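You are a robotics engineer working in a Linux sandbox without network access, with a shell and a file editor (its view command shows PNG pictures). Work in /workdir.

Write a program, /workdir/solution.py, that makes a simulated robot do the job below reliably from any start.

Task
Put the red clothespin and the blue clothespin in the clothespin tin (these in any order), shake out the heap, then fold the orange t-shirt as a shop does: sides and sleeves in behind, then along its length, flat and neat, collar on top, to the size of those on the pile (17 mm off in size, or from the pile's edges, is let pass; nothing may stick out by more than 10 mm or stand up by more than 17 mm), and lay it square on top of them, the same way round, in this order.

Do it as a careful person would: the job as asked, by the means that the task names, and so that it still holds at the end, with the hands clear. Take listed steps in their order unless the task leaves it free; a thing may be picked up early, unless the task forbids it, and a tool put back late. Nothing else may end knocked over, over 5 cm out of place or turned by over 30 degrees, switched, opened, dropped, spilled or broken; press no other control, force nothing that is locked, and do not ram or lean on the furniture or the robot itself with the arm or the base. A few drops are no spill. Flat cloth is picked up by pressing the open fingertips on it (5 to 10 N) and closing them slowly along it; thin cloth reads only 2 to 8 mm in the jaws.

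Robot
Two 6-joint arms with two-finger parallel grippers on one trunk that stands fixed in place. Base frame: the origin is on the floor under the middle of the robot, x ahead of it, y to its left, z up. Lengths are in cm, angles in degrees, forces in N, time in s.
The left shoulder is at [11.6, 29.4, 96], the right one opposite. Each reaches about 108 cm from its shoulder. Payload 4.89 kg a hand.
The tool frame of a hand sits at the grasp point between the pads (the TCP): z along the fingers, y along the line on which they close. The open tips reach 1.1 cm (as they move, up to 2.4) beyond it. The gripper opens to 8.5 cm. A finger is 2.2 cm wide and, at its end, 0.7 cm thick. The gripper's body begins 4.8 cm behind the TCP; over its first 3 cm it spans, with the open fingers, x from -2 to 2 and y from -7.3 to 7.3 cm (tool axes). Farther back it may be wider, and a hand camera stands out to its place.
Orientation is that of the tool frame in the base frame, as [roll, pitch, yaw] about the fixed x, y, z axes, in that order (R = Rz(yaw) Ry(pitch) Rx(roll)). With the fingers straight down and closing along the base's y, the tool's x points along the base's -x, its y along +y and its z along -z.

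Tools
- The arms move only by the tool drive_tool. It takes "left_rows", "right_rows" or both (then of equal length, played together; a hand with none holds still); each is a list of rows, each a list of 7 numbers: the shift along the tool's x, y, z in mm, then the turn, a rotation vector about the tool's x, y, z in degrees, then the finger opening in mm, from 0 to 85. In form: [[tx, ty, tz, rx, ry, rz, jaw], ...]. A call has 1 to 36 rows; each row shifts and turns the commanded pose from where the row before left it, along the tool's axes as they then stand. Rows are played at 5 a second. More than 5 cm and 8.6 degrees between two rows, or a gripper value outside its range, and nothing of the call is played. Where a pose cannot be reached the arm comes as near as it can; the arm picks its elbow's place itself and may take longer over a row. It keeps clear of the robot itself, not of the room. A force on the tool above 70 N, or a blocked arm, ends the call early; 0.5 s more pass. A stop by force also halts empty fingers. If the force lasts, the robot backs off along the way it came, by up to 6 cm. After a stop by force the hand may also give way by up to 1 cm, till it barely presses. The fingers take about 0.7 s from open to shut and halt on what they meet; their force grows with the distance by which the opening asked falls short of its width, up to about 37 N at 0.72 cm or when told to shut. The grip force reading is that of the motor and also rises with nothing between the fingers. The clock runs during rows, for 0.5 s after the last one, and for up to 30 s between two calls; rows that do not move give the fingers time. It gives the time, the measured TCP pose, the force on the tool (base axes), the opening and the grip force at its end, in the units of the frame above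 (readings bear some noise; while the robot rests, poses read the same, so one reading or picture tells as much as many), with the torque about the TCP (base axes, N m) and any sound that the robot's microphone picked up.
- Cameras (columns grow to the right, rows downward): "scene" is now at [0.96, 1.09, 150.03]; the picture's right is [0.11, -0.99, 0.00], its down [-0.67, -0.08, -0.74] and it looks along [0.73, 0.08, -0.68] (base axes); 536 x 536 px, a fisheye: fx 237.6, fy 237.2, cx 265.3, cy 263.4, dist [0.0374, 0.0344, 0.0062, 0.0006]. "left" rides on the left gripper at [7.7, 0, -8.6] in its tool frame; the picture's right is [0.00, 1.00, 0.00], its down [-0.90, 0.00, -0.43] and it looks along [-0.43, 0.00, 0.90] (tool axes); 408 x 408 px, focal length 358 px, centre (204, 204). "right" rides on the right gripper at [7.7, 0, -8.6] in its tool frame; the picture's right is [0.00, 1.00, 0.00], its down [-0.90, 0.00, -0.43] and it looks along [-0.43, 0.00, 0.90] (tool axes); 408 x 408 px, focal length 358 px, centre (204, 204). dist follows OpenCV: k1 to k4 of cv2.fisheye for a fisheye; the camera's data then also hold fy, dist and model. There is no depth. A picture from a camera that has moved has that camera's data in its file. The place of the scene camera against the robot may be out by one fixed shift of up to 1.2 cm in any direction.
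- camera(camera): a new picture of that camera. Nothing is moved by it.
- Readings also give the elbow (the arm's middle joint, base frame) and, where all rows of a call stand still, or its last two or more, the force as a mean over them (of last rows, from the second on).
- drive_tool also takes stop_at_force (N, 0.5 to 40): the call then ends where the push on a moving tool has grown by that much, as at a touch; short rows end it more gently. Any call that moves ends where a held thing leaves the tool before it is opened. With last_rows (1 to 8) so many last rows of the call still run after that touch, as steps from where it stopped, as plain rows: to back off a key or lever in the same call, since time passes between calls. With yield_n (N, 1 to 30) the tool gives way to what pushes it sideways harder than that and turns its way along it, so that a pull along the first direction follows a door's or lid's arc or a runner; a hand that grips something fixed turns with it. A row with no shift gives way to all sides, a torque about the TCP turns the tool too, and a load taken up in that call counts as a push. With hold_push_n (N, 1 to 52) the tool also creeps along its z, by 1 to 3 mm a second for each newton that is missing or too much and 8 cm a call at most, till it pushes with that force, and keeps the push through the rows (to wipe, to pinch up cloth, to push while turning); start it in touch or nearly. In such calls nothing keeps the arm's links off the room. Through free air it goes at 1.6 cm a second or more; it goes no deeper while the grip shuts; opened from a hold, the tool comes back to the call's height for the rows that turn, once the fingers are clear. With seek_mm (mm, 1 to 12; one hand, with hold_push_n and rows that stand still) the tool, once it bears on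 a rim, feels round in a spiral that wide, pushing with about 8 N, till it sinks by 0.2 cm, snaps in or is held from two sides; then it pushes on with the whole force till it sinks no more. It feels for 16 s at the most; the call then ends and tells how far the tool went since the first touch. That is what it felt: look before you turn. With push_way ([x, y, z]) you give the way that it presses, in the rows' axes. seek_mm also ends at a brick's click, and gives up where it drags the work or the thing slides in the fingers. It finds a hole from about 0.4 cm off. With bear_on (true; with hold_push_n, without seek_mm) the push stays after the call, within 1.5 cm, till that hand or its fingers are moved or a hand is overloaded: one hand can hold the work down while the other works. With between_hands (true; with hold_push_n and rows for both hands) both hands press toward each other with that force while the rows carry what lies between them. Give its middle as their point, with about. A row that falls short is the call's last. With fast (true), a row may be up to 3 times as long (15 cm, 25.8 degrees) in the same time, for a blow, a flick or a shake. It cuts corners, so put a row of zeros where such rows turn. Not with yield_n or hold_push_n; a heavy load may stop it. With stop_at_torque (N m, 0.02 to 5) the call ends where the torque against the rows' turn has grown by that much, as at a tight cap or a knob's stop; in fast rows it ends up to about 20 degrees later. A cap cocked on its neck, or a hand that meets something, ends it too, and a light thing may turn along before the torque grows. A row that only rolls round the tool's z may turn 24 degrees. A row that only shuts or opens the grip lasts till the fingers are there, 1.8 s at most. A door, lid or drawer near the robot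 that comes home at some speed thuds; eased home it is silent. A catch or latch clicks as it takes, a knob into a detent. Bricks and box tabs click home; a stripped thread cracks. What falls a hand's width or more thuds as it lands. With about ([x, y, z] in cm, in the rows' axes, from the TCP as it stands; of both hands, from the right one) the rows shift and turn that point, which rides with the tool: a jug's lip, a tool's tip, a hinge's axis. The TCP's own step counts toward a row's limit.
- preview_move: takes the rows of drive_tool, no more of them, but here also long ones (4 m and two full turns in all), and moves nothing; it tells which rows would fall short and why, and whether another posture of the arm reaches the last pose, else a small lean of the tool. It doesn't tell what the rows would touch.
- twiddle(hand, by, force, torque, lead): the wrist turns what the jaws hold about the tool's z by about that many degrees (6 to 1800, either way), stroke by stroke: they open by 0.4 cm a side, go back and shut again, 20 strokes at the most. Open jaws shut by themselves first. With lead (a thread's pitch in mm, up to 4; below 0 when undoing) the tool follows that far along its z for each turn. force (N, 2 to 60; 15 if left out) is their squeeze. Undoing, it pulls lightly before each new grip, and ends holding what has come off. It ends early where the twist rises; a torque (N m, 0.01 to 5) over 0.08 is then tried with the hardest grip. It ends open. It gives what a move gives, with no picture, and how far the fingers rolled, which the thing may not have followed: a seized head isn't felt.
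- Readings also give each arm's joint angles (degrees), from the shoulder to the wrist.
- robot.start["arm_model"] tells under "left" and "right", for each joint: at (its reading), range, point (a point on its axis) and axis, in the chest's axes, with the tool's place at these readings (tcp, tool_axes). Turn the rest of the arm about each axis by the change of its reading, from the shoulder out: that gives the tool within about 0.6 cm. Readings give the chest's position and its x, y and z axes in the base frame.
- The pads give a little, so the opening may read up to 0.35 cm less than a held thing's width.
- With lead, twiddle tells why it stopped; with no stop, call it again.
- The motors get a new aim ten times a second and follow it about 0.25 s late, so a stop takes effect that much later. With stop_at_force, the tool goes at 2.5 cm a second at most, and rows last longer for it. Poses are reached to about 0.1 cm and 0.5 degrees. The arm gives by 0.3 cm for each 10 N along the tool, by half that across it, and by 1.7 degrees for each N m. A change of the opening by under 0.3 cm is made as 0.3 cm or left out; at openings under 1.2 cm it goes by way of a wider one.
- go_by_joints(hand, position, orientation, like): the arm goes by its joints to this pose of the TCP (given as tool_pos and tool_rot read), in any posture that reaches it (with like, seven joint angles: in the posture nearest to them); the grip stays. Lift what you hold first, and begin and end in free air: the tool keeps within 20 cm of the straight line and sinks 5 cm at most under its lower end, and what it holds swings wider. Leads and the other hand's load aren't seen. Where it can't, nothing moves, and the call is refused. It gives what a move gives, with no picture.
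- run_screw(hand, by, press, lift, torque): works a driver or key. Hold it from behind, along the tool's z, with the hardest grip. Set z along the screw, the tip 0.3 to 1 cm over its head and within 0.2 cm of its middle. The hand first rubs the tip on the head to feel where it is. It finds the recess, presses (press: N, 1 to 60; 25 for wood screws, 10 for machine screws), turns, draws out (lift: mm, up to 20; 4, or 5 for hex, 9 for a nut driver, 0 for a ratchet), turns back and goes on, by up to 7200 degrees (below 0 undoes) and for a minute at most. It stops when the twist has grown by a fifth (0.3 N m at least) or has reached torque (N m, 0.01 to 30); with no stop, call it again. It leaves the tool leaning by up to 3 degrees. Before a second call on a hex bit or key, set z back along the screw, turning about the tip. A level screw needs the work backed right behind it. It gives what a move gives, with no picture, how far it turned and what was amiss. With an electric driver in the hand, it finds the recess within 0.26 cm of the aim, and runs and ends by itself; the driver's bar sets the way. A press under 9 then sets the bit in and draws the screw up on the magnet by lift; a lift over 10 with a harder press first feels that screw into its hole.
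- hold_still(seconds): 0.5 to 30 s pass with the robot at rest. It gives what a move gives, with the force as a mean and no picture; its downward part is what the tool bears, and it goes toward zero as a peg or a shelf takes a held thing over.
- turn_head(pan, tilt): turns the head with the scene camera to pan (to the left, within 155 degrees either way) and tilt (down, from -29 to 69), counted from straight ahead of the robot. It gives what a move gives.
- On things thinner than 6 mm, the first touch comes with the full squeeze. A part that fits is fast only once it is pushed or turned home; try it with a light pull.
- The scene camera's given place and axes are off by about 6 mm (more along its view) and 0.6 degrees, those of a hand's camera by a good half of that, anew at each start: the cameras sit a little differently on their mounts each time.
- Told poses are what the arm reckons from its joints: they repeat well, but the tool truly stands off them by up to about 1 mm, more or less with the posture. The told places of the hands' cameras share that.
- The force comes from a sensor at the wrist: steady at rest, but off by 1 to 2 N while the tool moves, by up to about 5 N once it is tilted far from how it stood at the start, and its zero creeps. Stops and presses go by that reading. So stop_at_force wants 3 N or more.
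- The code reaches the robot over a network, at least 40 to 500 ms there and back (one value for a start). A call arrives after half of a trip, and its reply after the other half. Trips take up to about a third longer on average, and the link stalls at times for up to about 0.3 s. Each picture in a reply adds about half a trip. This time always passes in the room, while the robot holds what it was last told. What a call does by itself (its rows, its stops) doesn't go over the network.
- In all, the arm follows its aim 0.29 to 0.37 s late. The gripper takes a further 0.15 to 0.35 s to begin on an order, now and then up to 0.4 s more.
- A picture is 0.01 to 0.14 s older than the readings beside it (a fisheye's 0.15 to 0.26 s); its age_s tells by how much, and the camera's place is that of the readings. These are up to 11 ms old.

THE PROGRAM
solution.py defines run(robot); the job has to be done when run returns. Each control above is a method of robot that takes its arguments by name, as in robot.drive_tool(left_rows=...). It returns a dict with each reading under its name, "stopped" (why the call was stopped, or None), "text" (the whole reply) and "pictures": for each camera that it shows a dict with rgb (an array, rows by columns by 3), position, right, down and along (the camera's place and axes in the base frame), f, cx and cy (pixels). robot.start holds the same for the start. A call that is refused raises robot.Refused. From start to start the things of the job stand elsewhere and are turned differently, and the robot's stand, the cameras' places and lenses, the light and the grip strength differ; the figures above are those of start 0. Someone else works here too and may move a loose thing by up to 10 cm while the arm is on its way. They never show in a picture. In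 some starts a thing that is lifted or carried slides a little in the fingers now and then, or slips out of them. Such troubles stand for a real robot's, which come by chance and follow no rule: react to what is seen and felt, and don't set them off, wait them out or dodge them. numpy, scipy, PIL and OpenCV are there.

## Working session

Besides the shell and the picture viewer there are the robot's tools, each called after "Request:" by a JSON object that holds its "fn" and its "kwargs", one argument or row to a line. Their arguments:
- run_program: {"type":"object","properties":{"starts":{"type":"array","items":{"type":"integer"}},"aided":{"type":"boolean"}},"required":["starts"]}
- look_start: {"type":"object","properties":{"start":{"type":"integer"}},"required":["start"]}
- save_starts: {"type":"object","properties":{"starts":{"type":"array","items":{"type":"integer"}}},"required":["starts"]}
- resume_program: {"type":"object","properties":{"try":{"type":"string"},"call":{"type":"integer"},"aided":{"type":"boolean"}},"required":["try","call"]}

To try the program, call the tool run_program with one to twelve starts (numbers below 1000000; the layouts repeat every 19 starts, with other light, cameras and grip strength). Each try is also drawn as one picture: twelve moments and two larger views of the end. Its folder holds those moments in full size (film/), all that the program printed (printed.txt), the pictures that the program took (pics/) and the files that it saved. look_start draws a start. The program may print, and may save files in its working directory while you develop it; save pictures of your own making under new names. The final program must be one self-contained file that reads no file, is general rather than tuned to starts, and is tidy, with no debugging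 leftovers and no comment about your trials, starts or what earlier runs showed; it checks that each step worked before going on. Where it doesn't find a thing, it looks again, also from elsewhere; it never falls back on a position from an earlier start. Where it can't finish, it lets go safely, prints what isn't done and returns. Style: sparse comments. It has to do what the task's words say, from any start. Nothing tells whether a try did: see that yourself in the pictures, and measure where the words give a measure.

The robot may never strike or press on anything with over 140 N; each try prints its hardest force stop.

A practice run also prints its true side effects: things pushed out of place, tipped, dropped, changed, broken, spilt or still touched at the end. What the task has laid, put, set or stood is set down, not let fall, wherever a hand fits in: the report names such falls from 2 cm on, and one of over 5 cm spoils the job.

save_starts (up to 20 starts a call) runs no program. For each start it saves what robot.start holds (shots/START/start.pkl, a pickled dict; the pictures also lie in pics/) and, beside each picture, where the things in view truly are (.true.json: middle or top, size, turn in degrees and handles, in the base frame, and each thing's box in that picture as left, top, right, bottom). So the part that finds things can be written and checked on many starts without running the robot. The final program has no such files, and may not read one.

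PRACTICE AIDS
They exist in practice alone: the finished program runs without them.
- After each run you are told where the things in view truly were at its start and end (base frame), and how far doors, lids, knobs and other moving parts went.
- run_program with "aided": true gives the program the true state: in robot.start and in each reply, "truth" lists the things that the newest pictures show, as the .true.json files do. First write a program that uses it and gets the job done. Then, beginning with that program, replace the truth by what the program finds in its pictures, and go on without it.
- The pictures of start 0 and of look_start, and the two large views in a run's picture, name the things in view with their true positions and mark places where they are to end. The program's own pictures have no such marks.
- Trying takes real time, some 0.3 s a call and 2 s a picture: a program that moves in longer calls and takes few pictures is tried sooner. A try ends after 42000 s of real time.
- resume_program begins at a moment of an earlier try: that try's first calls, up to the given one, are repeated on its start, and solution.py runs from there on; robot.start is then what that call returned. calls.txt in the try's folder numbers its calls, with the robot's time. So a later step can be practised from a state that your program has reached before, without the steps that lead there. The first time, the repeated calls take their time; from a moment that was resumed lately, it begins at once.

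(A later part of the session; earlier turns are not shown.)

```bash
cd /workdir/dev; cat world.py sim.py; cat fh.py moves.py
```

```text
"""Offline stand-in for the robot: own cloth model + renderer."""
import sys,pickle,os,numpy as np,cv2
sys.path.insert(0,'/workdir/dev')
from scipy.spatial.transform import Rotation as Rot
from jit import jit
from cloth import Cloth,f4,i4,OUT
import sol as S
cv2.setNumThreads(1)
@jit
def raster(P,T,nt,w,h,zb,tid,bary):
    for t in range(nt):
        a=P[T[3*t]]
        b=P[T[3*t+1]]
        c=P[T[3*t+2]]
        lo=min(a,min(b,c))
        hi=max(a,max(b,c))
        if Z(lo)<=0.0: continue
        e=b-a
        f=c-a
        det=X(e)*Y(f)-Y(e)*X(f)
        if abs(det)<1e-6: continue
        for y in range(max(0,int(Y(lo))+1),min(h,int(Y(hi))+1)):
            for x in range(max(0,int(X(lo))+1),min(w,int(X(hi))+1)):
                dx=x-X(a)
                dy=y-Y(a)
                s=(dx*Y(f)-dy*X(f))/det
                u=(dy*X(e)-dx*Y(e))/det
                if s>=-0.001 and u>=-0.001 and s+u<=1.001:
                    q=vec((1.0-s-u)*Z(a),s*Z(b),u*Z(c))
                    z=X(q)+Y(q)+Z(q)
                    if z>zb[y*w+x]:
                        zb[y*w+x]=z
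                        tid[y*w+x]=t
                        bary[y*w+x]=q/z
    return 0
def shirt_tex(base,front):
    im=np.zeros((460,540,3),np.uint8); im[:]=base; p=lambda a:np.round((np.array(a)+[27,1])*10).astype(np.int32); dk=tuple(int(c*.72) for c in base)
    cv2.polylines(im,[p([(-16,1.7),(16,1.7)])],0,dk,2)
    for s in(1,-1):
        cv2.polylines(im,[p([(16*s,24.8),(14.3*s,31),(14.7*s,38.4)]),p([(17.9*s,23.5),(24.4*s,31.5)])],0,dk,2)
    cv2.ellipse(im,tuple(map(int,p((0,42.5)))),(70,65 if front else 25),0,180,360,dk,2)
    if front:
        cv2.fillPoly(im,[p([(-4,23),(4,23),(4,27.5),(5,28),(-5,28),(-4,27.5)])],(70,55,55))
        for x in(-3,0,3): cv2.polylines(im,[p([(x,30),(x+.4,31),(x-.4,32),(x,33)])],0,(225,215,200),4)
    return im.astype(np.float32)
TEX=[shirt_tex((190,110,50),0),shirt_tex((190,110,50),1),shirt_tex((60,100,150),1)]
def prism(poly,z0,z1):
    n=len(poly); V=np.r_[np.c_[poly,np.full(n,z0)],np.c_[poly,np.full(n,z1)],[[*np.mean(poly,0),z1]]]
    return V,np.array([t for i in range(n) for j in [(i+1)%n] for t in((i,j,n+j),(i,n+j,n+i),(n+i,n+j,2*n))])
def rot2(a): c,s=S.way(a); return np.array([[c,-s],[s,c]])
SQ=np.array([(-1,-1),(1,-1),(1,1),(-1,1)])/2
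PILE=np.array([(-8.4,20.6),(8.4,20.6),(9.45,21.6),(9.45,40),(8.6,41),(7.2,41.8),(6,43.4),(3.5,42.3),(0,41.9),(-3.5,42.3),(-6,43.4),(-7.2,41.8),(-8.6,41),(-9.45,40),(-9.45,21.6)])
CAM=np.array([[0,1,0],[-.902,0,-.432],[-.432,0,.902]]).T
def ext(j): return np.interp(j,[30,45,60,85],[2.4,2.2,1.9,1.1])
class World:
    class Refused(Exception): pass
    def __init__(s,seed,state='heap',miss=0.0,slip=0.0,pins_done=False,**kw):
        s.rng=r=np.random.default_rng(seed); s.seed=seed; s.miss=miss; s.slip=slip
        s.base=pickle.load(open(f'/workdir/shots/{seed%19}/start.pkl','rb'))
        s.arms={h:S.Arm(s.base['arm_model'][h],np.array([0,0,96.])) for h in S.HANDS}
        s.cmd={h:[np.array(s.base[h+'_tool_pos']),Rot.from_euler('xyz',s.base[h+'_tool_rot'],degrees=True).as_matrix(),85.] for h in S.HANDS}
        s.act={h:[v[0].copy(),v[1].copy(),85.] for h,v in s.cmd.items()}; s.free={h:v[0].copy() for h,v in s.cmd.items()}; s.mid={h:v[0].copy() for h,v in s.cmd.items()}
        s.F={h:np.zeros(3) for h in S.HANDS}; s.hold={h:None for h in S.HANDS}; s.t=0; s.busy=0; s.notes=[]; s.grips=0
        s.pile=(np.array([r.uniform(76,89.5),r.uniform(-42,-31)]),r.uniform(-107,-62)); pl=pickle.load(open('/workdir/dev/piles.pkl','rb')).get(seed%19); s.pile=(np.array(pl[0]),pl[1]-90) if pl else s.pile; s.tin=np.array([r.uniform(84,91),r.uniform(39,46)])
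        s.pins={c:[np.array([x+r.uniform(-2,2),r.uniform(38,44),74.]),r.uniform(-110,-70)] for c,x in(('red',66),('blue',73.5))}
        if pins_done:
            for c,d in(('red',-1.25),('blue',1.25)): s.pins[c]=[np.r_[s.tin+[d,0],74.4],-90]
        s.pinned=None; s.skip_pins=pins_done
        s.c=Cloth(**{**dict(bend=r.uniform(1.5,2.1),mu=r.uniform(.4,.6),mut=r.uniform(.7,.95)),**kw}); s.boxes()
        s.awake=0; s.frames=[]; s.film=False
        if isinstance(state,str) and state=='heap': s.heap()
        elif isinstance(state,str):
            uv=s.c.uv; P=np.c_[uv[:,1]-21,uv[:,0]]@rot2(r.uniform(-4,4)).T+[81+r.uniform(-1,1),9+r.uniform(-1,1)]; s.c.set(np.c_[P,np.full(len(P),74.2)])
        else: s.c.set(state)
        g=cv2.GaussianBlur(r.normal(0,1,(700,1200)).astype(np.float32),(0,0),sigmaX=14,sigmaY=2); g2=cv2.GaussianBlur(r.normal(0,1,(700,1200)).astype(np.float32),(0,0),2)
        s.table=(1+.06*g/g.std()+.03*g2/g2.std())[...,None]*np.float32([78,100,82])
        s.cast={c:r.uniform(.94,1.06,3)*r.uniform(.75,1.15) for c in('left','right','scene')}
        s.start=dict(s.reply(),arm_model=s.base['arm_model'],pictures={c:s.picture(c) for c in s.cast})
    def boxes(s): s.c.boxes([(np.r_[s.pile[0],78.45],s.pile[1],9.45,11.2,1.),(np.r_[s.pile[0],74.8],s.pile[1],12,14,.8),(np.r_[s.tin,79],0,5,5,2.5)])
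    def heap(s):
        f='/tmp/heap%d.npy'%(s.seed%40); r=np.random.default_rng(s.seed%40); c=s.c
        if not os.path.exists(f):
            P=np.c_[c.uv-(0,22),np.zeros(c.n)]@Rot.from_euler('z',r.uniform(0,6.3)).as_matrix().T; i=np.array([r.integers(c.n)])
            c.set(P-P[i]+[85,2,125]+r.normal(0,.03,P.shape))
            for k in range(150): c.step(i,np.array([[85,2,125]]))
            for k in range(130): c.step(i,np.array([[85+2*np.sin(k/12),2+2*np.sin(k/17),125-k/3]]))
            for k in range(80): c.step()
            np.save(f,c.pos)
        P=np.load(f); P[:,:2]=(P[:,:2]-P[:,:2].mean(0))@rot2(s.rng.uniform(0,360)).T+[85.5,2.5]; c.set(P)
    def note(s,t):
        s.notes.append(t); print('  !!',t)
    def reply(s,stopped=None,text=''):
        d={'stopped':stopped,'text':text,'t':round(s.t,1),'chest position':[0,0,96.]}
        for h,(p,R,j) in s.act.items():
            d.update({h+'_tool_pos':p.round(2).tolist(),h+'_tool_rot':Rot.from_matrix(R).as_euler('xyz',degrees=True).round(2).tolist(),h+'_contact_force':(s.F[h]+s.rng.normal(0,.3,3)).round(1).tolist(),h+'_grip_width':round(j/10,2),h+'_finger_force':30. if s.cmd[h][2]<j-.5 or j<.1 else 0.})
        return d
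    def floor(s,xy):
        l=np.abs(rot2(s.pile[1]).T@(xy-s.pile[0])); z=78.45 if l[0]<9.5 and l[1]<11.5 else 74.8 if l[0]<12 and l[1]<14 else 74.4 if np.linalg.norm(xy-s.tin)<5.5 else 74 if xy[0]>58 else 0
        return z
    def grab(s,h):
        p,R,j=s.act[h]; tip=p+R[:,2]*ext(j)
        for c,(q,a) in s.pins.items():
            l=(q-tip)@R
            if abs(l[0])<3 and abs(l[1])<j/20 and abs(l[2])<1.2 and abs(S.wrap(a-S.heading(R[:,0]),180))<25: return dict(pin=c,w=15.5,l=l*[1,0,1])
        L=(s.c.pos-tip)@R; flat=abs(R[2,1])<.5
        if flat: i=np.where((np.abs(L[:,0])<1.25)&(np.abs(L[:,1])<j/20+.35)&(L[:,2]<.7+1.2*abs(R[2,0]))&(L[:,2]>-7))[0]
        else: i=np.where((np.abs(L[:,0])<1.25)&(np.abs(L[:,1])<j/20)&(L[:,2]<0)&(L[:,2]>-5))[0]
        o=s.hold[S.OTHER[h]]
        if o and 'i' in o: i=np.setdiff1d(i,o['i'])
        if not len(i): return dict(w=0)
        s.grips+=1; cl=[]
        for u in s.c.uv[i]:
            if all(np.linalg.norm(u-v)>5 for v in cl): cl.append(u)
        print('GRAB',h,[u.round().astype(int).tolist() for u in cl])
        if s.rng.random()<s.miss: print('  (missed)'); return dict(w=0)
        a=L[i]; b=a.copy()
        if flat:
            up=np.minimum(s.c.pos[i,2]-s.c.pos[i,2].min(),3)*.4; sg=np.clip(a[:,1]/.5,-1,1)
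            b[:,1]=sg*(.18+up); b[:,2]=-(j/20+.35-np.abs(a[:,1]))*.9-up-.1
            w=np.clip(len(i)*.6,1.2,12)
            if j<32 and os.environ.get('GENTLE'):
                k=np.abs(a[:,1])<max(.9,np.abs(a[:,1]).min()+.01); i=i[k]; a=a[k]; b=a*[1,.85,1]+[0,0,-.2]
        else:
            y=a[:,1]-np.polyval(np.polyfit(a[:,2],a[:,1],1),a[:,2]) if len(i)>3 else a[:,1]*0
            b[:,1]=y*.9; w=np.clip(np.ptp(y)*6,1.2,20)
        return dict(i=i,a=a,b=b,j=j,w=w,u=0,flat=flat)
    def tick(s,aim):
        """0.02 s"""
        s.t+=.02; idx=[];tg=[]
        for h,(p,R,j) in aim.items():
            A=s.act[h]; s.mid[h]+=(p-s.mid[h])*.25; s.free[h]+=(s.mid[h]-s.free[h])*.25
            if np.abs(A[1]-R).max()>1e-5: U,_,V=np.linalg.svd(A[1]+(R-A[1])*.16); A[1]=U@V
            H=s.hold[h]
            if j<A[2]-2 and H is None and j<A[2]*.8 and (j<16 or s.F[h][2]>1): H=s.hold[h]=s.grab(h)
            A[2]=max(A[2]+np.clip(j-A[2],-2,2.4),H['w'] if H else 0)
            tip=s.free[h]+A[1][:,2]*ext(A[2]); low=tip[2]-1.1*abs(A[1][2,0])-abs(A[1][2,1])*(A[2]/20+.7)
            l=np.abs(rot2(s.pile[1]).T@(tip[:2]-s.pile[0])); dep=min(13.1-l[0],15.1-l[1]); prev=s.__dict__.setdefault('prev',{}).get(h,tip); s.prev[h]=tip
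            if low<74.6 and prev[2]<74.9 and 0<dep<.9 and (tip-prev)[:2]@(s.pile[0]-tip[:2])>0:
                d=(tip-prev)[:2]
                if np.linalg.norm(s.c.pos.mean(0)[:2]-s.pile[0])<6: s.c.x[:,:2]+=d.astype(np.float32)
                s.pile=(s.pile[0]+d,s.pile[1]); s.boxes()
            fl=s.floor(tip[:2])
            if low<fl+2 and abs(A[1][2,1])<.5 and not H:
                P=s.c.pos; fl+=min(1.2,.05*((np.abs(P[:,:2]-tip[:2])<1.2).all(1)).sum())
            pen=max(0,fl+.05-low)
            if pen>2.4: s.note('rammed %s %s'%(h,tip.round(1))) if not s.notes or 'rammed' not in s.notes[-1] else 0
            A[0]=s.free[h]+[0,0,pen]; s.F[h]=np.array([0,0,pen/.03]); tip=tip+[0,0,pen]
            if H and 'i' in H:
                u=np.clip((H['j']-A[2])/(H['j']-H['w']+1e-6),0,1); opening=j>A[2]-.01 and j>H['w']+1 and u<H['u']+1e-6 and H['u']>.9
                H['u']=max(u,H['u'])
                if opening and (pen<.02 or abs(j-A[2])<.01 or u==0): H=s.hold[h]=None
                elif u>.99 and tip[2]>84 and s.rng.random()<s.slip*.02: s.hold[h]=dict(w=0); s.lost=h; print('  (slipped)')
                else: idx.append(H['i']); tg.append(tip+(H['a']+(H['b']-H['a'])*u)@A[1].T)
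            elif H and j>H['w']+3 and j>=A[2]:
                if 'pin' in H:
                    q=s.pins[H['pin']][0]; z=s.floor(q[:2])
                    if q[2]-z>2: s.note('pin dropped')
                    q[2]=z
                s.hold[h]=None
            elif H and 'pin' in H: s.pins[H['pin']]=[tip+A[1]@H['l'],S.heading(A[1][:,0])]
        if len(idx)==2:
            D=tg[0][:,None]-tg[1]; d=np.linalg.norm(D,axis=2); rest=np.linalg.norm(s.c.uv[idx[0]][:,None]-s.c.uv[idx[1]],axis=2); f=max(0,(d-rest).max())*2.5; v=S.unit(D.mean((0,1)))
            s.F['left']=s.F['left']-f*v; s.F['right']=s.F['right']+f*v
            if f>22: s.note('torn from grip'); s.hold['right']=dict(w=0); s.lost='right'
        if idx:
            s.awake=45; i=np.concatenate(idx); t=np.vstack(tg); s.c.step(i,(s.c.pos[i]+t)/2); s.c.step(i,t)
        elif s.awake: s.awake-=1; s.c.step(); s.c.step()
        if s.awake:
            s.busy+=.02
            if s.film and round(s.busy/.02)%25==0: s.frames.append((s.t,s.c.pos,{h:[v[0].copy(),v[1].copy(),v[2]] for h,v in s.act.items()}))
    def drive_tool(s,left_rows=None,right_rows=None,fast=False,stop_at_force=None,hold_push_n=None,last_rows=0):
        rows={h:r for h,r in(('left',left_rows),('right',right_rows)) if r}; n=len(next(iter(rows.values()))); assert 1<=n<=36 and all(len(r)==n for r in rows.values())
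        for r in sum(rows.values(),[]):
            if np.linalg.norm(r[:3])>(150 if fast else 50) or np.linalg.norm(r[3:6])>(25.8 if fast else 8.6) or not 0<=r[6]<=85: raise s.Refused(str(r))
        for _ in range(8): s.tick(s.cmd)
        F0={h:s.F[h].copy() for h in rows}; stopped=None; text=''; s.lost=None
        for k in range(n):
            old={h:list(v) for h,v in s.cmd.items()}; new=dict(old); T=.2
            for h in rows:
                r=np.array(rows[h][k]); p,R,j=old[h]; new[h]=[p+R@r[:3]/10,R@Rot.from_rotvec(r[3:6],degrees=True).as_matrix(),r[6]]
                if stop_at_force: T=max(T,np.linalg.norm(r[:3])/25)
                if np.linalg.norm(r[:6])<.5 and abs(j-r[6])>1: T=max(T,.6)
                if hold_push_n: new[h][0]=new[h][0]+R[:,2]*np.clip((hold_push_n-s.F[h][2])*.025,-.3,.3)
            B={h:s.arms[h].balls(v[0]+2.4*v[1][:,2],v[1]) for h,v in new.items()}
            bad=[h for h in B if B[h] is None and s.arms[h].solve(*new[h][:2]) is None]
            if bad or (all(b is not None for b in B.values()) and S.gap(*B.values())<0):
                text='%s hand out of reach, approached as far as the arm can: row %d (short by 1 cm)'%((bad or list(rows))[0],k+1); s.note(('reach %s '%bad if bad else 'arms meet ')+str({h:(v[0].round().tolist(),S.attitude(v[1]).round().tolist()) for h,v in new.items()})); break
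            m=round(T/.02)
            for q in range(1,m+1):
                s.cmd={h:[old[h][0]+(new[h][0]-old[h][0])*q/m,old[h][1]+(new[h][1]-old[h][1])*q/m,new[h][2]] for h in old}; s.tick(s.cmd)
                for h in rows:
                    if stop_at_force and np.linalg.norm(s.F[h])-np.linalg.norm(F0[h])>stop_at_force: stopped='stopped in row %d (%s hand): the force on the tool changed by as much as was asked'%(k+1,h)
                    if np.linalg.norm(s.F[h])>70: stopped='stopped: the force on the tool passed its limit'; s.note('force')
                if s.lost: stopped='stopped in row %d (%s hand): the held thing left the tool'%(k+1,s.lost)
                if stopped: break
            if stopped:
                for h in rows: s.cmd[h][0]=s.free[h].copy(); s.cmd[h][1]=s.act[h][1].copy()
                break
        for _ in range(25): s.tick(s.cmd)
        for h in rows: s.act[h][1]=s.cmd[h][1].copy()
        return s.reply(stopped,text)
    def hold_still(s,seconds):
        for _ in range(int(seconds/.02)): s.tick(s.cmd)
        return s.reply()
    def turn_head(s,**k): return s.reply()
    def meshes(s,act):
        M=[]; c,a=s.pile; R=rot2(a)
        M.append((*prism(SQ*[24,28]@R.T+c,74,74.8),(205,203,195))); M.append((*prism((PILE-[-.3,32.3])*.94@R.T+c,74.8,76.9),(170,150,50)))
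        M.append((*prism((PILE-[0,32])*.94@R.T+c,76.9,78.2),'pile'))
        ring=np.array([S.way(a) for a in range(0,360,15)])*5.5+s.tin; V,T=prism(ring,74,79); M.append((V,T[np.arange(len(T))%3<2],(165,163,150))); M.append((*prism(ring,74,74.4),(135,133,122)))
        for k,(p,a) in s.pins.items(): M.append((*prism(SQ*[7.4,1.6]@rot2(a).T+p[:2],p[2],p[2]+1.5),(185,55,50) if k=='red' else (45,90,165)))
        for h,(p,R,j) in act.items():
            for sg in(1,-1): V,T=prism(SQ*[2.2,.7]+[0,sg*(j/20+.35)],-4.8,ext(j)); M.append((V@R.T+p,T,(35,35,35)))
            V,T=prism(SQ*[4,9],-12,-6); M.append((V@R.T+p,T,(35,35,35)))
        return M
    def render(s,pic,P=None,act=None):
        P=s.c.pos if P is None else P; M=[(P,s.c.T,'cloth')]+s.meshes(act or s.act); h,w=pic.rgb.shape[:2]
        off=np.cumsum([0]+[len(m[0]) for m in M]); V=np.vstack([m[0] for m in M]); T=i4(np.vstack([m[1]+o for m,o in zip(M,off)])); obj=np.repeat(np.arange(len(M)),[len(m[1]) for m in M])
        z=(V-pic.place)@pic.axes[:,2]; Q=f4(np.c_[pic.project(V),np.where(z>.6,1/np.maximum(z,.6),-1)])
        rays=pic.rays(np.stack(np.meshgrid(np.arange(w),np.arange(h)),-1)); d=(73.9-pic.place[2])/np.minimum(rays[...,2],-1e-3); G=pic.place+rays*d[...,None]
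        on=(G[...,0]>58)&(G[...,0]<128)&(np.abs(G[...,1])<60)
        im=cv2.remap(s.table,((G[...,1]+60)*10).astype(np.float32),((G[...,0]-58)*10).astype(np.float32),cv2.INTER_LINEAR,borderMode=cv2.BORDER_REFLECT); im[~on]=(125,122,118)
        zb=np.where(on,1/(d*(rays@pic.axes[:,2])),0).astype(np.float32).ravel(); tid=np.full(h*w,-1,np.int32); bary=np.zeros((h*w,4),np.float32)
        raster(Q,T,len(T),w,h,zb,tid,bary)
        N=np.cross(V[T[:,1]]-V[T[:,0]],V[T[:,2]]-V[T[:,0]]); VN=np.zeros_like(P); [np.add.at(VN,s.c.T[:,k],N[:len(s.c.T)]) for k in range(3)]
        k=np.where(tid>=0)[0]; t=tid[k]; b=bary[k,:3,None]; n=S.unit(N[t]); ry=rays.reshape(-1,3)[k]; facing=(n*ry).sum(1)<0
        col=np.array([(0,0,0) if isinstance(m[2],str) else m[2] for m in M],np.float32)[obj[t]]; X=(V[T[t]]*b).sum(1)
        look=lambda tex,uv:tex[np.clip((uv[:,1]+1)*10,0,459).astype(int),np.clip((uv[:,0]+27)*10,0,539).astype(int)]
        c=obj[t]==0; uv=(s.c.uv[T[t[c]]]*b[c]).sum(1); col[c]=np.where(facing[c,None],look(TEX[1],uv),look(TEX[0],uv)); n[c]=S.unit((VN[T[t[c]]]*b[c]).sum(1))
        c=obj[t]==3; col[c]=look(TEX[2],(X[c,:2]-s.pile[0])@rot2(s.pile[1])+[0,32])
        n*=np.where(facing,1,-1)[:,None]; im=im.reshape(-1,3); im[k]=col*(.62+.38*(n@S.unit([-.3,.2,1])))[:,None]
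        Z=np.full(h*w,74,np.float32); Z[k]=np.clip(X[:,2],74,84); Z=Z.reshape(h,w); ao=np.clip(1-.45*np.maximum(cv2.GaussianBlur(Z,(0,0),5)-Z,0),.55,1)
        return im.reshape(h,w,3)*ao[...,None]
    def picture(s,cam):
        if cam=='scene': d=dict(s.base['pictures']['scene'])
        else:
            p,R,_=s.act[cam]; A=R@CAM; d=dict(rgb=np.zeros((408,408,3),np.uint8),position=p+R@[7.7,0,-8.6],right=A[:,0],down=A[:,1],along=A[:,2],f=358.,cx=204.,cy=204.)
        im=cv2.GaussianBlur(s.render(S.Picture(d)),(0,0),.6)*s.cast[cam]
        d['rgb']=np.clip(im+s.rng.normal(0,2,im.shape),0,255).astype(np.uint8); return d
    def camera(s,camera):
        for _ in range(10): s.tick(s.cmd)
        return {'pictures':{camera:s.picture(camera)},'truth':[dict(name='mesh',pos=s.c.pos)]}
    def view(s,P=None,act=None,eye=(25,-25,135),at=(80,3,84),size=300,f=1.1):
        z=S.unit(np.array(at)-eye); x=S.unit(np.cross(z,[0,0,1])); d=dict(rgb=np.zeros((size,size,3),np.uint8),position=eye,right=x,down=np.cross(z,x),along=z,f=size*f,cx=size/2,cy=size/2)
        return np.clip(s.render(S.Picture(d),P,act),0,255).astype(np.uint8)
# sim.py exp.py state seeds...   runs experiment(robot,k) in the stand-in on two cores
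import sys,os,time,glob,shutil,traceback
os.environ['OMP_NUM_THREADS']=os.environ['OPENBLAS_NUM_THREADS']='1'
sys.path.insert(0,'/workdir/dev'); os.system('python3 /workdir/dev/build.py /workdir/dev/sol.py')
from world import *
from multiprocessing import Pool
src=open('/workdir/dev/sol.py').read()+open(sys.argv[1]).read(); open('/tmp/simsrc.py','w').write(src); OUTD=os.environ.get('OUT','/tmp/m')
def one(k):
    G={}; exec(compile(src,'/tmp/simsrc.py','exec'),G); d=OUTD+'/start%d'%k; shutil.rmtree(d,ignore_errors=True); os.makedirs(d); os.chdir(d); sys.stdout=open('log.txt','w',buffering=1); t=time.time()
    w=World(k,**eval('dict(%s)'%sys.argv[2])); w.film=bool(os.environ.get('FILM'))
    try: r=G['experiment'](w,k)
    except Exception as e: traceback.print_exc(file=sys.stdout); r='EXC '+repr(e)+' @'+'>'.join(f.name for f in traceback.extract_tb(e.__traceback__)[2:])
    np.save('end.npy',w.c.pos); cv2.imwrite('end.png',w.view(eye=w.c.pos.mean(0)+[-22,-10,42],at=w.c.pos.mean(0),size=400,f=1.0)[...,::-1])
    if w.film and w.frames:
        F=w.frames[::max(1,-(-len(w.frames)//48))]; ims=[cv2.putText(w.view(P,a,size=240,**eval(os.environ.get("VIEW","{}"))),'%.1f'%t,(3,12),0,.4,(255,255,0)) for t,P,a in F]; ims+=[ims[0]*0]*(-len(ims)%8)
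        cv2.imwrite('film.png',np.vstack([np.hstack(ims[i:i+8]) for i in range(0,len(ims),8)])[...,::-1])
    print(k,'t%.0f busy%.0f real%.0f grips%d'%(w.t,w.busy,time.time()-t,w.grips),r,str(w.notes)[:300],file=sys.stderr)
with Pool(2) as p: p.map(one,[int(a) for a in sys.argv[3:]],1)
# free-hand trials: fh.py file.py "call;call" "[(seed,bend),..]"   shirt frame: +x hem->collar
import sys,os,pickle,hashlib
os.environ['OMP_NUM_THREADS']=os.environ['OPENBLAS_NUM_THREADS']='1'
sys.path.insert(0,'/workdir/dev')
from world import *
from multiprocessing import Pool
OR=np.array([68.,0,74]); way=S.way
def rot(closing,lean=(0,0)): return S.fingers_down(closing-90,np.linalg.norm(lean),S.heading(lean))
KINDS=dict(p=dict(bend=.7,kc=.25),q=dict(bend=.9,kc=.12,ky=.15),r=dict(bend=1.1,kc=.08),s=dict(bend=.8,kc=.18,mu=.9))
class F:
    def __init__(s,seed,bend):
        s.rng=r=np.random.default_rng(seed); s.seed,s.bend=seed,bend
        s.w=w=World.__new__(World); w.c=s.c=c=Cloth(**{**dict(mu=r.uniform(.5,.7),mut=r.uniform(.7,.95),th=.38),**KINDS[bend]})
        w.table=np.ones((700,1200,3),np.float32)*np.float32([78,100,82]); w.tin=np.array([90,150.]); w.pile=(np.array([90.,-145]),-90); w.pins={}; w.act={}
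        c.set(np.c_[c.uv[:,1],c.uv[:,0],np.full(c.n,.2)]+OR); s.ims=[]; s.H=[]; s.base=0; s.film=False; s.n=0
    def tick(s):
        for h in s.H:
            h['m']+=(h['p']-h['m'])*.13; h['q']+=(h['m']-h['q'])*.13; h['u']=min(h['u']+.025,1)
        s.n+=1
        if s.film and s.n%s.film==0: s.snap(True)
        if not s.H: return s.c.step()
        s.c.step(np.concatenate([h['i'] for h in s.H]),np.vstack([OR+h['q'][:3]+(h['a']+(h['b']-h['a'])*h['u'])@rot(h['q'][3],h['q'][4:]).T for h in s.H]))
    def wait(s,t=.4):
        for _ in range(int(t*100)): s.tick()
    def pinch(s,ps,jaw=22,follow=None,noise=.15):
        """ps: (x,y,closing,lean x,lean y)"""
        s.H=[]
        for k,p in enumerate(ps):
            R=rot(p[2],p[3:]); xy=np.array(p[:2])+s.rng.normal(0,noise,2); tip=np.r_[xy,s.base+.1]+S.heel(R); i,a,b=s.c.gathered(OR+tip,R,jaw,s.rng); hl=S.heel(R)@R
            q=np.r_[xy,s.base+.1,p[2:]]; h=dict(p=q.copy(),m=q.copy(),q=q.copy(),i=i,a=a+hl,b=b+hl-(S.heel(R)*[1,1,0])@R*.7,u=0); s.H.append(h)
            if follow is not None: h['p'][:2]+=np.array(follow[k])*jaw/20
        s.wait(.6); return [h['p'].copy() for h in s.H]
    def go(s,*rows,speed=15):
        for row in rows:
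            A=np.array([h['p'] for h in s.H]); B=np.array(row,float); n=int(100*max(np.linalg.norm((B-A)[:,:3],axis=1).max()/speed,np.linalg.norm((B-A)[:,3:],axis=1).max()/41*min(1,25/speed)))+1
            for k in range(1,n+1):
                for h,a,b in zip(s.H,A,B): h['p']=a+(b-a)*k/n
                s.tick()
    def release(s): s.wait(.4); s.H=[]; s.wait(.6)
    def push(s,paths,speed=8,r=.9,mu=1.,d=(0,0,1)):
        paths=np.array(paths,float)+OR+[0,0,r]
        for a,b in zip(paths.swapaxes(0,1),paths.swapaxes(0,1)[1:]):
            n=int(np.linalg.norm(b-a,axis=1).max()/speed*100)+1
            for k in range(n): s.c.fingers([(p+(q-p)*k/n,S.unit(d),(q-p)/n,r,mu) for p,q in zip(a,b)]); s.tick()
        s.c.fingers([]); s.wait(.4)
    def snap(s,side=False,under=False):
        P=s.c.pos; c=(P.min(0)+P.max(0))/2
        if under: P=(P-c)*[1,-1,-1]+c+[0,0,3]
        k=max(1,np.ptp(P,axis=0).max()/27)
        s.ims.append(s.w.view(P,eye=c+k*np.array([-14,-34,12] if side else [-.5,0,60]),at=c,size=200,f=1.15 if side else 1.9))
    def cached(s,call):
        f='/tmp/fh/%s_%d_%s.pkl'%(hashlib.md5(call.encode()).hexdigest()[:8],s.seed,s.bend); os.makedirs('/tmp/fh',exist_ok=True)
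        if not os.path.exists(f): eval(call,globals(),{'f':s}); pickle.dump(s.c.pos,open(f+str(os.getpid()),'wb')); os.rename(f+str(os.getpid()),f)
        s.c.set(pickle.load(open(f,'rb'))); s.ims=[]; s.rng=np.random.default_rng(s.seed+len(call))
    @property
    def P(s): return s.c.pos-OR
    def size(s):
        P=s.P; uv=s.c.uv; u0=P[:,0].min(); L=np.ptp(P[:,0]); W=[round(float(np.ptp(P[(P[:,0]>=u0+a*L/3)&(P[:,0]<u0+(a+1)*L/3),1])),1) for a in range(3)]
        top={}
        for k,z in zip(map(tuple,np.floor(P[:,:2]/1.6).astype(int)),P[:,2]-s.base): top[k]=max(top.get(k,-9),z)
        t=np.array(list(top.values())); hull=cv2.convexHull(P[(uv[:,1]>19)&(np.abs(uv[:,0])<10),:2].astype(np.float32))
        out=max(-cv2.pointPolygonTest(hull,(float(x),float(y)),True) for x,y in P[:,:2])
        return dict(u=u0,v=(P[:,1].max()+P[:,1].min())/2,L=L,W=np.ptp(P[:,1]),w0=W[0],w1=W[1],w2=W[2],out=out,med=np.median(t),top=t.max())
exec(open(sys.argv[1]).read())
def one(a):
    call,seed,bend=a; f=F(seed,bend); eval(call); return f.size(),f.ims
if __name__=='__main__':
    calls=sys.argv[2].split(';'); cases=eval(sys.argv[3]); n=len(cases); fmt=lambda d:' '.join('%s %.1f'%kv for kv in d.items()); rows=[]
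    with Pool(2) as p:
        it=p.imap(one,[(c,*k) for c in calls for k in cases],1)
        for c in calls:
            R=[next(it) for _ in cases]; print(c)
            if n<=2:
                for k,(d,_) in zip(cases,R): print('   ',k,fmt(d))
            else: print('   ',' '.join('%s %.1f~%.1f'%(k,np.mean([d[k] for d,_ in R]),np.std([d[k] for d,_ in R])) for k in R[0][0]),'W',[round(float(d['W']),1) for d,_ in R],flush=True)
            ims=sum((i for _,i in R),[])
            for k in range(0,len(ims),9): rows.append(np.hstack(ims[k:k+9]))
    if rows: W=max(r.shape[1] for r in rows); cv2.imwrite(os.environ.get('PNG','/tmp/o.png'),np.vstack([np.pad(r,((0,0),(0,W-r.shape[1]),(0,0))) for r in rows])[...,::-1])
def arc(f,starts,ends,h,lean0,lean1,speed=15,lead=0.):
    rows=[]
    for a in(0,25,50,90,130,155,180):
        c,sn=way(a); sh=(1-c)/2
        rows.append([np.r_[p[:2]+sh*(e[:2]-p[:2]),max(p[2]+.9+sh*(e[2]-p[2]-.9),hh*sn+f.base),p[3],lean0+min(sh+lead*sn,1)*(lean1-lean0)] for p,e,hh in zip(starts,ends,h)])
    f.go(*rows,speed=speed)
def side(f,sd,w=(18,18),closing=90,p0=0,p1=35,h=9,k=.7,level=2,cuff=(-.3,-2.1),jaw=22,loop=.8,speed=15,over=0,down=0):
    inw=np.array([0,-sd]); pts=[(S.CUFF+cuff)*[1,sd],(S.HEM+(1.5,-1.4))*[1,sd]]
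    st=f.pinch([(*p,closing,*(p0*inw)) for p in pts],jaw,[inw*(closing==90)]*2)
    n=S.unit([(w[1]-w[0])/2/41,-sd]); reach=[(np.array([0,sd*w[0]/2])-p[:2])@n-loop/2 for p in st]
    ends=[np.r_[p[:2]+2*r*n,level] for p,r in zip(st,reach)]; ends[0][0]-=down
    arc(f,st,ends,[min(k*r,h) for r in reach],p0*inw,-p1*inw,speed); f.release()
def sides(f,**k): side(f,-1,**k); f.snap(); side(f,1,**k); f.snap(); f.snap(True)
def edge(f,u0,u1,sd): P=f.P; return sd*(sd*P[(P[:,0]>u0)&(P[:,0]<u1),1]).max()
def L(f,kind='side',length=22.4,p0=20,p1=35,h=11,level=3,jaw=28,outside=.6,loop=1.6,speed=15,squeeze=0,u=1.3):
    e=np.array([1.,0]); E=[edge(f,0,3,sd) for sd in(1,-1)]
    if kind=='side': st=f.pinch([(u,y-sd*(jaw/20-outside),90,p0,0) for y,sd in zip(E,(1,-1))],jaw,[(0,-1),(0,1)])
    if kind=='end': p0=0; st=f.pinch([(jaw/20-outside,y-sd*1.6,0,0,0) for y,sd in zip(E,(1,-1))],jaw,[e,e])
    if kind=='top': st=f.pinch([(1.5,y-sd*1.5,-sd*40,0,0) for y,sd in zip(E,(1,-1))],22)
    x=43.4-length-loop/2; arc(f,st,[np.array([2*x-p[0],p[1]-np.sign(p[1])*squeeze,level]) for p in st],[h,h],p0*e,-p1*e,speed); f.release(); f.snap()
def N(f,within=4,jaw=36,outside=.8,p0=22,p1=60,pm=40,beyond=1,speed=12,bite=2.7,path=((1,1),(.7,.8),(.3,.45),(.05,.15),(0,0)),end=1.8,widen=0,hang=1.2,pile=True,snap=True,curl=0,roll=0,one=False):
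    u0=f.P[:,0].min(); long=np.ptp(f.P[:,0]); E=[edge(f,u0,u0+4,sd) for sd in(1,-1)]
    SD=(0,) if one else (1,-1); E=[np.mean(E)] if one else E
    st=f.pinch([(u0+jaw/20-outside,y-sd*within,0,0,0) for y,sd in zip(E,SD)],jaw,[(.7,0)]*2); half=(st[0][1]-st[-1][1])/2+widen; x0=st[0][0]
    at=lambda x,z,p:[(x,sd*half,z,-sd*curl*np.clip((z-8)/8,0,1),p-p0,-sd*roll*np.clip((z-8)/8,0,1)) for sd in SD]
    f.go(at(x0+1,4,p0),at(u0+long/2,long-4,0),at(u0+long/2,long+6,-pm),speed=20)
    c=u0+long/2+long/2; 
    if pile: f.c.boxes([(OR+(c,0,4.45),0,11.2,9.45,1.)]); f.w.pile=(OR[:2]+(c,0),-90); f.base=4.45
    f.wait(hang); snap and f.snap(True); droop=pm/22; over=c-long/2+droop-beyond; top=f.base+long-bite-droop/2; fin=c+long/2-bite
    f.go(*[at(fin+a*(over-fin),f.base+end+b*(top-f.base-end),-(pm+(1-b)*(p1-pm))) for a,b in path],speed=speed); f.release(); f.snap(); snap and f.snap(under=True)
    f.c.x[:,0]-=c-long/2
def prof(f):
    P=f.P; m=(P[:,0]>5)&(P[:,0]<15); print(f.bend,[round(float(P[m&(np.abs(P[:,1]-y)<.6),2].max()),1) for y in range(0,9)],'top',P[:,2].max().round(1))
def S0(f): f.cached("sides(f,w=(17,17))")
CASES=[(i,k) for i,k in enumerate('pqrspqrs')]
def SS(f,**k): sides(f,**{**dict(w=(16.5,17.5)),**k}); f.ims=[]; P=f.c.pos; f.ims.append(f.w.view(P,eye=OR+(10,-8,42),at=OR+(26,0,0),size=200,f=1.25))
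def NN(f,w=(16.5,17.5),beyond=3,**k): f.cached("sides(f,w=%r),L(f,'end',h=15,length=23)"%(w,)); N(f,snap=False,beyond=beyond,**{**dict(pm=55,speed=16,hang=.6),**k})
def LAY(f,side=-1,tilt=8,along=2,drift=0,ahead=None,speed=24,shake=True):
    """the table's edge is at x=-10; the shirt ends with its collar toward +y"""
    uv=f.c.uv; X=6; f.c.set(np.c_[20-side*uv[:,0],uv[:,1]-21,np.full(len(uv),.2)]+OR+f.rng.normal(0,.02,(len(uv),3)))
    g=S.CUFF+along*S.TOP_EDGE+1.4*np.array([S.TOP_EDGE[1],-S.TOP_EDGE[0]]); pts=[g,np.array([2,14.6])]; span=np.linalg.norm(g-pts[1])-1.2
    st=f.pinch([(20-side*p[1],p[0]-21,c,0,0) for p,c in zip(pts,(-side*54,0))],26); yaw=[p[3]-side*17+f.rng.normal(0,10) for p in st]
    ln,lead=span*way(tilt); at=lambda x,z,y=0:[(x,y+sd*ln/2,z+sd*lead/2,yw,0,0) for sd,yw in zip((1,-1),yaw)]
    f.go(at(15+f.rng.uniform(-10,10),50,f.rng.uniform(-10,10)),at(10,50),speed=35)
    if shake: f.go(at(4,46),at(10,50),at(4,46),at(10,50),speed=30)
    t2=tilt if ahead is None else ahead; ln,lead=span*way(t2); rows=[]
    for y,a,yw in((ln/2,lead,yaw[0]),(-ln/2,0,yaw[1])):
        x=X-side*(15+a); path=[(X+28,42+a),(X+17,33+a),(x+a,1+a),(x,1)] if side>0 else [(-20,40+a),(-18,4+a),(-8+a,3),(x-3,3),(x,1)]
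        rows.append([(u,y+drift*(k<2+(side<0)),z,yw+t2*side,0,0) for k,(u,z) in enumerate(path)])
    f.go(*zip(*rows),speed=speed); f.release(); f.snap()
    P=f.P; on=P[:,0]>-9; m=uv[on]*[-side,1]; Rm=Rot.align_vectors(np.c_[P[on,:2]-P[on,:2].mean(0),0*m[:,0]],np.c_[m-m.mean(0),0*m[:,0]])[0]; e=np.linalg.norm(Rm.apply(np.c_[m-m.mean(0),0*m[:,0]])[:,:2]-P[on,:2]+P[on,:2].mean(0),axis=1); body=np.abs(m[:,0])<=16
    f.size=lambda:dict(body=np.percentile(e[body],99),sleeve=e[~body].max(),mean=e.mean()*10,turn=Rm.as_rotvec(degrees=True)[2],W=np.percentile(e[body],99))
```

```bash
cd /workdir/dev; cat cloth.py; nproc; free -g; ls /workdir/runs | head -80
```

```text
import numpy as np,cv2
from scipy.spatial import Delaunay
from jit import jit
HALF=[(0,0),(16,0),(16,24.8),(19.2,22.5),(25.7,30.4),(20.5,34.8),(14.7,38.4),(7.2,42.0),(6.0,43.4),(3.5,42.3),(0,41.9)]
OUT=np.array(HALF[1:]+[(-x,y) for x,y in HALF[-2:0:-1]],float)
EZ=(0.,0.,1.,0.); ZERO=(0.,0.,0.,0.)
def mesh(h=1.4):
    B=[]
    for a,b in zip(OUT,np.roll(OUT,-1,0)):
        n=max(1,round(np.linalg.norm(b-a)/h)); B+=[a+(b-a)*i/n for i in range(n)]
    C=OUT.astype(np.float32); rng=np.random.default_rng(0)
    I=[(x+(j%2)*h/2,y) for j,y in enumerate(np.arange(0,45,h*.866)) for x in np.arange(-28,28,h)]
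    I=[p+rng.normal(0,.1,2) for p in np.array(I) if cv2.pointPolygonTest(C,tuple(p),True)>.65*h]
    P=np.array(B+I); T=Delaunay(P).simplices
    cr=lambda a,b:a[...,0]*b[...,1]-a[...,1]*b[...,0]
    T=np.array([t for t in T if cv2.pointPolygonTest(C,tuple(P[t].mean(0)),True)>.05])
    flip=cr(P[T[:,1]]-P[T[:,0]],P[T[:,2]]-P[T[:,0]])<0; T[flip]=T[flip][:,::-1]
    ed={}
    for t in T:
        for k in range(3): ed.setdefault(tuple(sorted((t[k],t[(k+1)%3]))),[]).append(t[(k+2)%3])
    E=np.array(list(ed)); E=E[rng.permutation(len(E))]; Q=np.array([[*e,*o] for e,o in ed.items() if len(o)==2]); Q=Q[rng.permutation(len(Q))]
    bd=np.array([len(ed[tuple(e)])==1 for e in E])
    cot=lambda a,b:(a*b).sum(1)/np.abs(cr(a,b))
    x0,x1,x2,x3=[P[Q[:,i]] for i in range(4)]; e0=x1-x0
    c1,c2,c3,c4=cot(e0,x2-x0),cot(e0,x3-x0),cot(-e0,x2-x1),cot(-e0,x3-x1)
    K=np.stack([c3+c4,c1+c2,-c1-c3,-c2-c4],1)/np.sqrt((np.abs(cr(e0,x2-x0))+np.abs(cr(e0,x3-x0)))/2)[:,None]
    return P,T,E,bd,Q,K,cv2.contourArea(C)/len(P)
@jit
def broad(x,n,T,nt,E,ne,bd,uv,head,nxt,C,cap,reach):
    for i in range(32768): head[i]=-1
    for i in range(n):
        p=x[i]*0.5
        k=(int(X(p))&31)+32*(int(Y(p))&31)+1024*(int(Z(p))&31)
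        nxt[i]=head[k]
        head[k]=i
    m=0
    for t in range(nt):
        a=x[T[3*t]]
        b=x[T[3*t+1]]
        c=x[T[3*t+2]]
        lo=(min(a,min(b,c))-reach)*0.5
        hi=(max(a,max(b,c))+reach)*0.5
        g=(a+b+c)*0.33333
        r=sqrt(max(dot(a-g,a-g),max(dot(b-g,b-g),dot(c-g,c-g))))+reach*0.6
        u=(uv[T[3*t]]+uv[T[3*t+1]]+uv[T[3*t+2]])*0.33333
        nr=cross(b-a,c-a)
        nr=nr/sqrt(dot(nr,nr)+1e-9)
        for ix in range(int(X(lo)),int(X(hi))+1):
            for iy in range(int(Y(lo)),int(Y(hi))+1):
                for iz in range(int(Z(lo)),int(Z(hi))+1):
                    i=head[(ix&31)+32*(iy&31)+1024*(iz&31)]
                    while i>=0:
                        d=x[i]-g
                        if dot(d,d)<r*r and abs(dot(d,nr))<reach and dot(uv[i]-u,uv[i]-u)>3.3 and m<cap:
                            C[5*m]=i
                            C[5*m+1]=T[3*t]
                            C[5*m+2]=T[3*t+1]
                            C[5*m+3]=T[3*t+2]
                            C[5*m+4]=0
                            m+=1
                        i=nxt[i]
    for e in range(ne):
        if bd[e]==1:
            g=(x[E[2*e]]+x[E[2*e+1]])
            u=(uv[E[2*e]]+uv[E[2*e+1]])
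            for f in range(ne):
                d=x[E[2*f]]+x[E[2*f+1]]-g
                if dot(d,d)<6.0:
                    d=uv[E[2*f]]+uv[E[2*f+1]]-u
                    if dot(d,d)>18.0 and m<cap:
                        C[5*m]=E[2*e]
                        C[5*m+1]=E[2*e+1]
                        C[5*m+2]=E[2*f]
                        C[5*m+3]=E[2*f+1]
                        C[5*m+4]=1
                        m+=1
    return m
@jit
def narrow(x,C,m,A,Wt,N,lim):
    k=0
    for j in range(m):
        p=x[C[5*j]]
        a=x[C[5*j+1]]
        b=x[C[5*j+2]]
        c=x[C[5*j+3]]
        if C[5*j+4]==0:
            e=b-a
            f=c-a
            d=p-a
        else:
            e=p-a
            f=c-b
            d=p-b
        ee=dot(e,e)
        ef=dot(e,f)
        ff=dot(f,f)
        de=dot(d,e)
        df=dot(d,f)
        q=1.0/(ee*ff-ef*ef+1e-6)
        s=(ff*de-ef*df)*q
        t=(ee*df-ef*de)*q
        if s<-0.12 or t<-0.12 or s>1.1 or t>1.1: continue
        s=max(s,0.0)
        t=max(t,0.0)
        if C[5*j+4]==0:
            if s+t>1.12: continue
            q=1.0/max(s+t,1.0)
            s=s*q
            t=t*q
            w=vec(1.0,s+t-1.0,-s)
        else:
            w=vec(1.0-s,s,t-1.0)
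        d=d-e*s-f*t
        q=sqrt(dot(d,d)+1e-12)
        if q<lim:
            A[k]=5*j
            Wt[k]=w
            N[k]=d/q
            k+=1
    return k
@jit
def sub(x,xp,v,w,n,E,L,ne,Q,K,KS,nq,C,A,Wt,N,m,box,nb,caps,nc,steps,g,damp,th,mu,mut,ks,kc,K0,ky):
    for it in range(steps):
        for i in range(n):
            xp[i]=x[i]
            if w[i]>0.0: v[i]=v[i]*damp-EZ*g
            x[i]+=v[i]
        for e in range(nq):
            i=Q[4*e]
            j=Q[4*e+1]
            k=Q[4*e+2]
            l=Q[4*e+3]
            c=K[e]
            d=((x[i]+v[i]*30.0)*X(c)+(x[j]+v[j]*30.0)*Y(c)+(x[k]+v[k]*30.0)*Z(c)+(x[l]+v[l]*30.0)*W(c))*KS[e]
            if ky>0.0:
                nr=cross(x[j]-x[i],x[l]-x[k])
                nr=nr/sqrt(dot(nr,nr)+1e-4)
                q=dot(x[i]*X(c)+x[j]*Y(c)+x[k]*Z(c)+x[l]*W(c),nr)
                pen=max(min(q-K0[e],ky),0.0-ky)
                K0[e]=q-pen
                d=d+nr*pen*KS[e]*6.0
            x[i]-=d*X(c)*w[i]
            x[j]-=d*Y(c)*w[j]
            x[k]-=d*Z(c)*w[k]
            x[l]-=d*W(c)*w[l]
        for e in range(ne):
            i=E[2*e]
            j=E[2*e+1]
            a=x[i]
            b=x[j]
            d=a-b
            q=1.0-L[e]/sqrt(dot(d,d)+1e-9)
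            d=d*(max(q*ks,q*kc)+min(q+0.2,0.0)*0.2)*0.5
            x[i]=a-d*w[i]
            x[j]=b+d*w[j]
        for e in range(m):
            o=A[e]
            i=C[o]
            j=C[o+1]
            k=C[o+2]
            l=C[o+3]
            c=Wt[e]
            c3=0.0-X(c)-Y(c)-Z(c)
            d=x[i]*X(c)+x[j]*Y(c)+x[k]*Z(c)+x[l]*c3
            nr=N[e]
            pen=min(th-dot(d,nr),0.03)
            if pen>0.0:
                d=d-(xp[i]*X(c)+xp[j]*Y(c)+xp[k]*Z(c)+xp[l]*c3)
                d=d-nr*dot(d,nr)
                d=(nr*pen-d*min(1.0,mu*pen/sqrt(dot(d,d)+1e-16)))/(X(c*c)*w[i]+Y(c*c)*w[j]+Z(c*c)*w[k]+c3*c3*w[l]+0.2)
                x[i]+=d*X(c)*w[i]
                x[j]+=d*Y(c)*w[j]
                x[k]+=d*Z(c)*w[k]
                x[l]+=d*c3*w[l]
        for k in range(nb):
            c=box[4*k]
            ex=box[4*k+1]
            ey=box[4*k+2]
            hs=box[4*k+3]
            for i in range(n):
                d=x[i]-c
                if Z(d)<0.0 and w[i]>0.0:
                    a=dot(d,ex)
                    b=dot(d,ey)
                    nr=ex*(a-max(min(a,X(hs)),-X(hs)))+ey*(b-max(min(b,Y(hs)),-Y(hs)))+EZ*max(Z(d)+Z(hs),0.0)
                    q=sqrt(dot(nr,nr)+1e-12)
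                    pen=Z(hs)-q
                    if pen>0.0:
                        nr=nr/q
                        d=x[i]-xp[i]
                        d=d-nr*dot(d,nr)
                        x[i]+=nr*pen-d*min(1.0,mut*pen/sqrt(dot(d,d)+1e-16))
        for k in range(nc):
            ey=caps[4*k+2]
            caps[4*k]+=ey
            c=caps[4*k]
            ex=caps[4*k+1]
            hs=caps[4*k+3]
            for i in range(n):
                d=x[i]-c
                nr=d-ex*max(min(dot(d,ex),X(hs)),0.0)
                q=sqrt(dot(nr,nr)+1e-12)
                pen=min(Y(hs)-q,0.03)
                if pen>0.0 and w[i]>0.0:
                    nr=nr/q
                    d=x[i]-xp[i]-ey
                    d=d-nr*dot(d,nr)
                    x[i]+=nr*pen-d*min(1.0,Z(hs)*pen/sqrt(dot(d,d)+1e-16))
        for i in range(n): v[i]=x[i]-xp[i]
    return 0
f4=lambda a:np.ascontiguousarray(np.pad(np.asarray(a,np.float32),((0,0),(0,4-np.shape(a)[1]))))
i4=lambda a:np.ascontiguousarray(a,np.int32)
O=np.array([80.,5,74])
class Cloth:
    dt=1/1600
    def __init__(s,bend=1.5,mu=.5,mut=.8,th=.3,kc=.012,ky=0.):
        s.uv,T,E,bd,Q,K,area=mesh(); s.T,s.E,s.bd,s.Q,s.K=i4(T),i4(E),i4(bd),i4(Q),f4(K); s.n=len(s.uv)
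        s.uv4=f4(s.uv); s.x=f4(s.uv); s.xp=s.x.copy(); s.v=0*s.x; s.w=np.ones(s.n,np.float32)
        s.L=np.linalg.norm(s.uv[E[:,0]]-s.uv[E[:,1]],axis=1).astype(np.float32)
        k=981*bend**3*s.dt**2/area; s.KS=(k/(1+k*31*(K**2).sum(1))).astype(np.float32)
        s.cap=60000; s.head=np.zeros(32768,np.int32); s.nxt=np.zeros(s.n,np.int32); s.C=np.zeros(5*s.cap,np.int32); s.A=np.zeros(s.cap,np.int32); s.Wt=np.zeros((s.cap,4),np.float32); s.N=s.Wt.copy()
        s.mu,s.mut,s.th=mu,mut,th; s.boxes([]); s.caps=np.zeros((64,4),np.float32); s.nc=0; s.kc=kc; s.ky=float(ky); s.K0=np.zeros(len(Q),np.float32)
    def boxes(s,extra):
        B=[]
        for c,yaw,hx,hy,r in [((93,0,74),0,35,60,1.5)]+extra:
            a=np.radians(yaw); B+=[np.array(c)+[0,0,.15]-O,(np.cos(a),np.sin(a),0),(-np.sin(a),np.cos(a),0),(hx-r+.3,hy-r+.3,r)]
        s.box=f4(B)
    def fingers(s,L):
        """(end, direction, shift in 0.01 s, radius, friction)"""
        s.nc=len(L)
        for k,(a,d,v,r,mu) in enumerate(L): s.caps[4*k:4*k+4,:3]=[a-O,d,v/16,(6,r,mu)]
    def gathered(s,tip,R,j,rng,more=.25):
        """vertices that a pinch takes, with their places in the tool before and after"""
        P=s.pos; L=(P-tip)@R; H=j/20+.35; ex=np.r_[R[:2,0],0]; ex/=np.linalg.norm(ex); ey=np.cross([0,0,1],ex); ey*=np.sign(ey@R[:,1]); A,B=(P-tip)@ex,(P-tip)@ey
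        A=A-np.clip(R[2,0]/.15,-1,1)*-1.1*(R[:,0]@ex)*.7
        i=np.where((np.abs(A)<1.15)&(np.abs(B)<H+.9)&(P[:,2]>tip[2]-3.5))[0]; sheets=[]
        from scipy.sparse.csgraph import connected_components
        if not len(i): return i,L[i],L[i]
        N=np.zeros_like(P); F=np.cross(P[s.T[:,1]]-P[s.T[:,0]],P[s.T[:,2]]-P[s.T[:,0]]); [np.add.at(N,s.T[:,k],F) for k in range(3)]
        n,lab=connected_components((np.linalg.norm(s.uv[i,None]-s.uv[i],axis=2)<2.1)&(N[i,2,None]*N[i,2]>0))
        sheets=sorted((i[lab==k] for k in range(n)),key=lambda g:-P[g,2].mean()); free={1,-1}; take=[]
        for g in sheets:
            if free or rng.random()<more: take+=list(g)
            else: break
            free-={sg for sg in(1,-1) if (B[g]*sg).max()>H-.45}
        i=np.array(take); k=np.abs(B[i])<H; i=i[k] if k.any() else i[[np.argmin(np.abs(B[i]))]]
        a=L[i]; up=np.minimum(P[i,2]-P[i,2].min(),2)*.3; b=np.zeros((len(i),3))
        b=(A[i,None]*ex+(np.clip(B[i]/.5,-1,1)*(.16+up*.5))[:,None]*ey+((H-np.abs(B[i]))*.85+up+.2)[:,None]*[0,0,1.]-[0,0,1.1*abs(R[2,0])])@R
        return i,a,b
    @property
    def pos(s): return s.x[:,:3]+O
    def set(s,P): s.x[:,:3]=P-O; s.v[:]=0
    def step(s,idx=(),target=None):
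        """0.01 s; held vertices go to target"""
        s.w[:]=1
        if len(idx): s.w[idx]=0; s.v[idx,:3]=(target-O-s.x[idx,:3])/16
        m=broad(s.x,s.n,s.T,len(s.T),s.E,len(s.E),s.bd,s.uv4,s.head,s.nxt,s.C,s.cap,.85)
        for _ in range(8):
            k=narrow(s.x,s.C,m,s.A,s.Wt,s.N,s.th+.12)
            sub(s.x,s.xp,s.v,s.w,s.n,s.E,s.L,len(s.E),s.Q,s.K,s.KS,len(s.Q),s.C,s.A,s.Wt,s.N,k,s.box,len(s.box)//4,s.caps,s.nc,2,981*s.dt**2,1-3.*s.dt,s.th,s.mu,s.mut,.9,s.kc,s.K0,s.ky)
if __name__=='__main__':
    import time
    c=Cloth(); print(c.n,len(c.E)); c.set(np.c_[c.uv[:,1]+60,c.uv[:,0],np.full(c.n,74.3)])
    i=np.where(np.linalg.norm(c.uv-(15,1),axis=1)<2)[0]; p=c.pos[i]; t=time.time()
    for k in range(400): c.step(i,p+np.array([10,0,60])*min(1,k/300))
    print(time.time()-t,c.pos.min(0),c.pos.max(0)); t=time.time()
    for k in range(300): c.step(i,p+np.array([10,0,60-k/300*55]))
    for k in range(100): c.step()
    print(time.time()-t,c.pos.min(0),c.pos.max(0),np.abs(c.v).max()/c.dt)
2
               total        used        free      shared  buff/cache   available
Mem:               3           0           3           0           0           3
Swap:              0           0           0
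002_start2
003_start0
004_start0
004_start1
004_start10
004_start11
004_start2
004_start3
004_start4
004_start5
004_start6
004_start7
004_start8
004_start9
005_start0
005_start1
005_start10
005_start11
005_start2
005_start3
005_start4
005_start5
005_start6
005_start7
005_start8
005_start9
006_start5
007_start2
008_start0
008_start1
008_start10
008_start11
008_start2
008_start3
008_start4
008_start5
008_start6
008_start7
008_start8
008_start9
```

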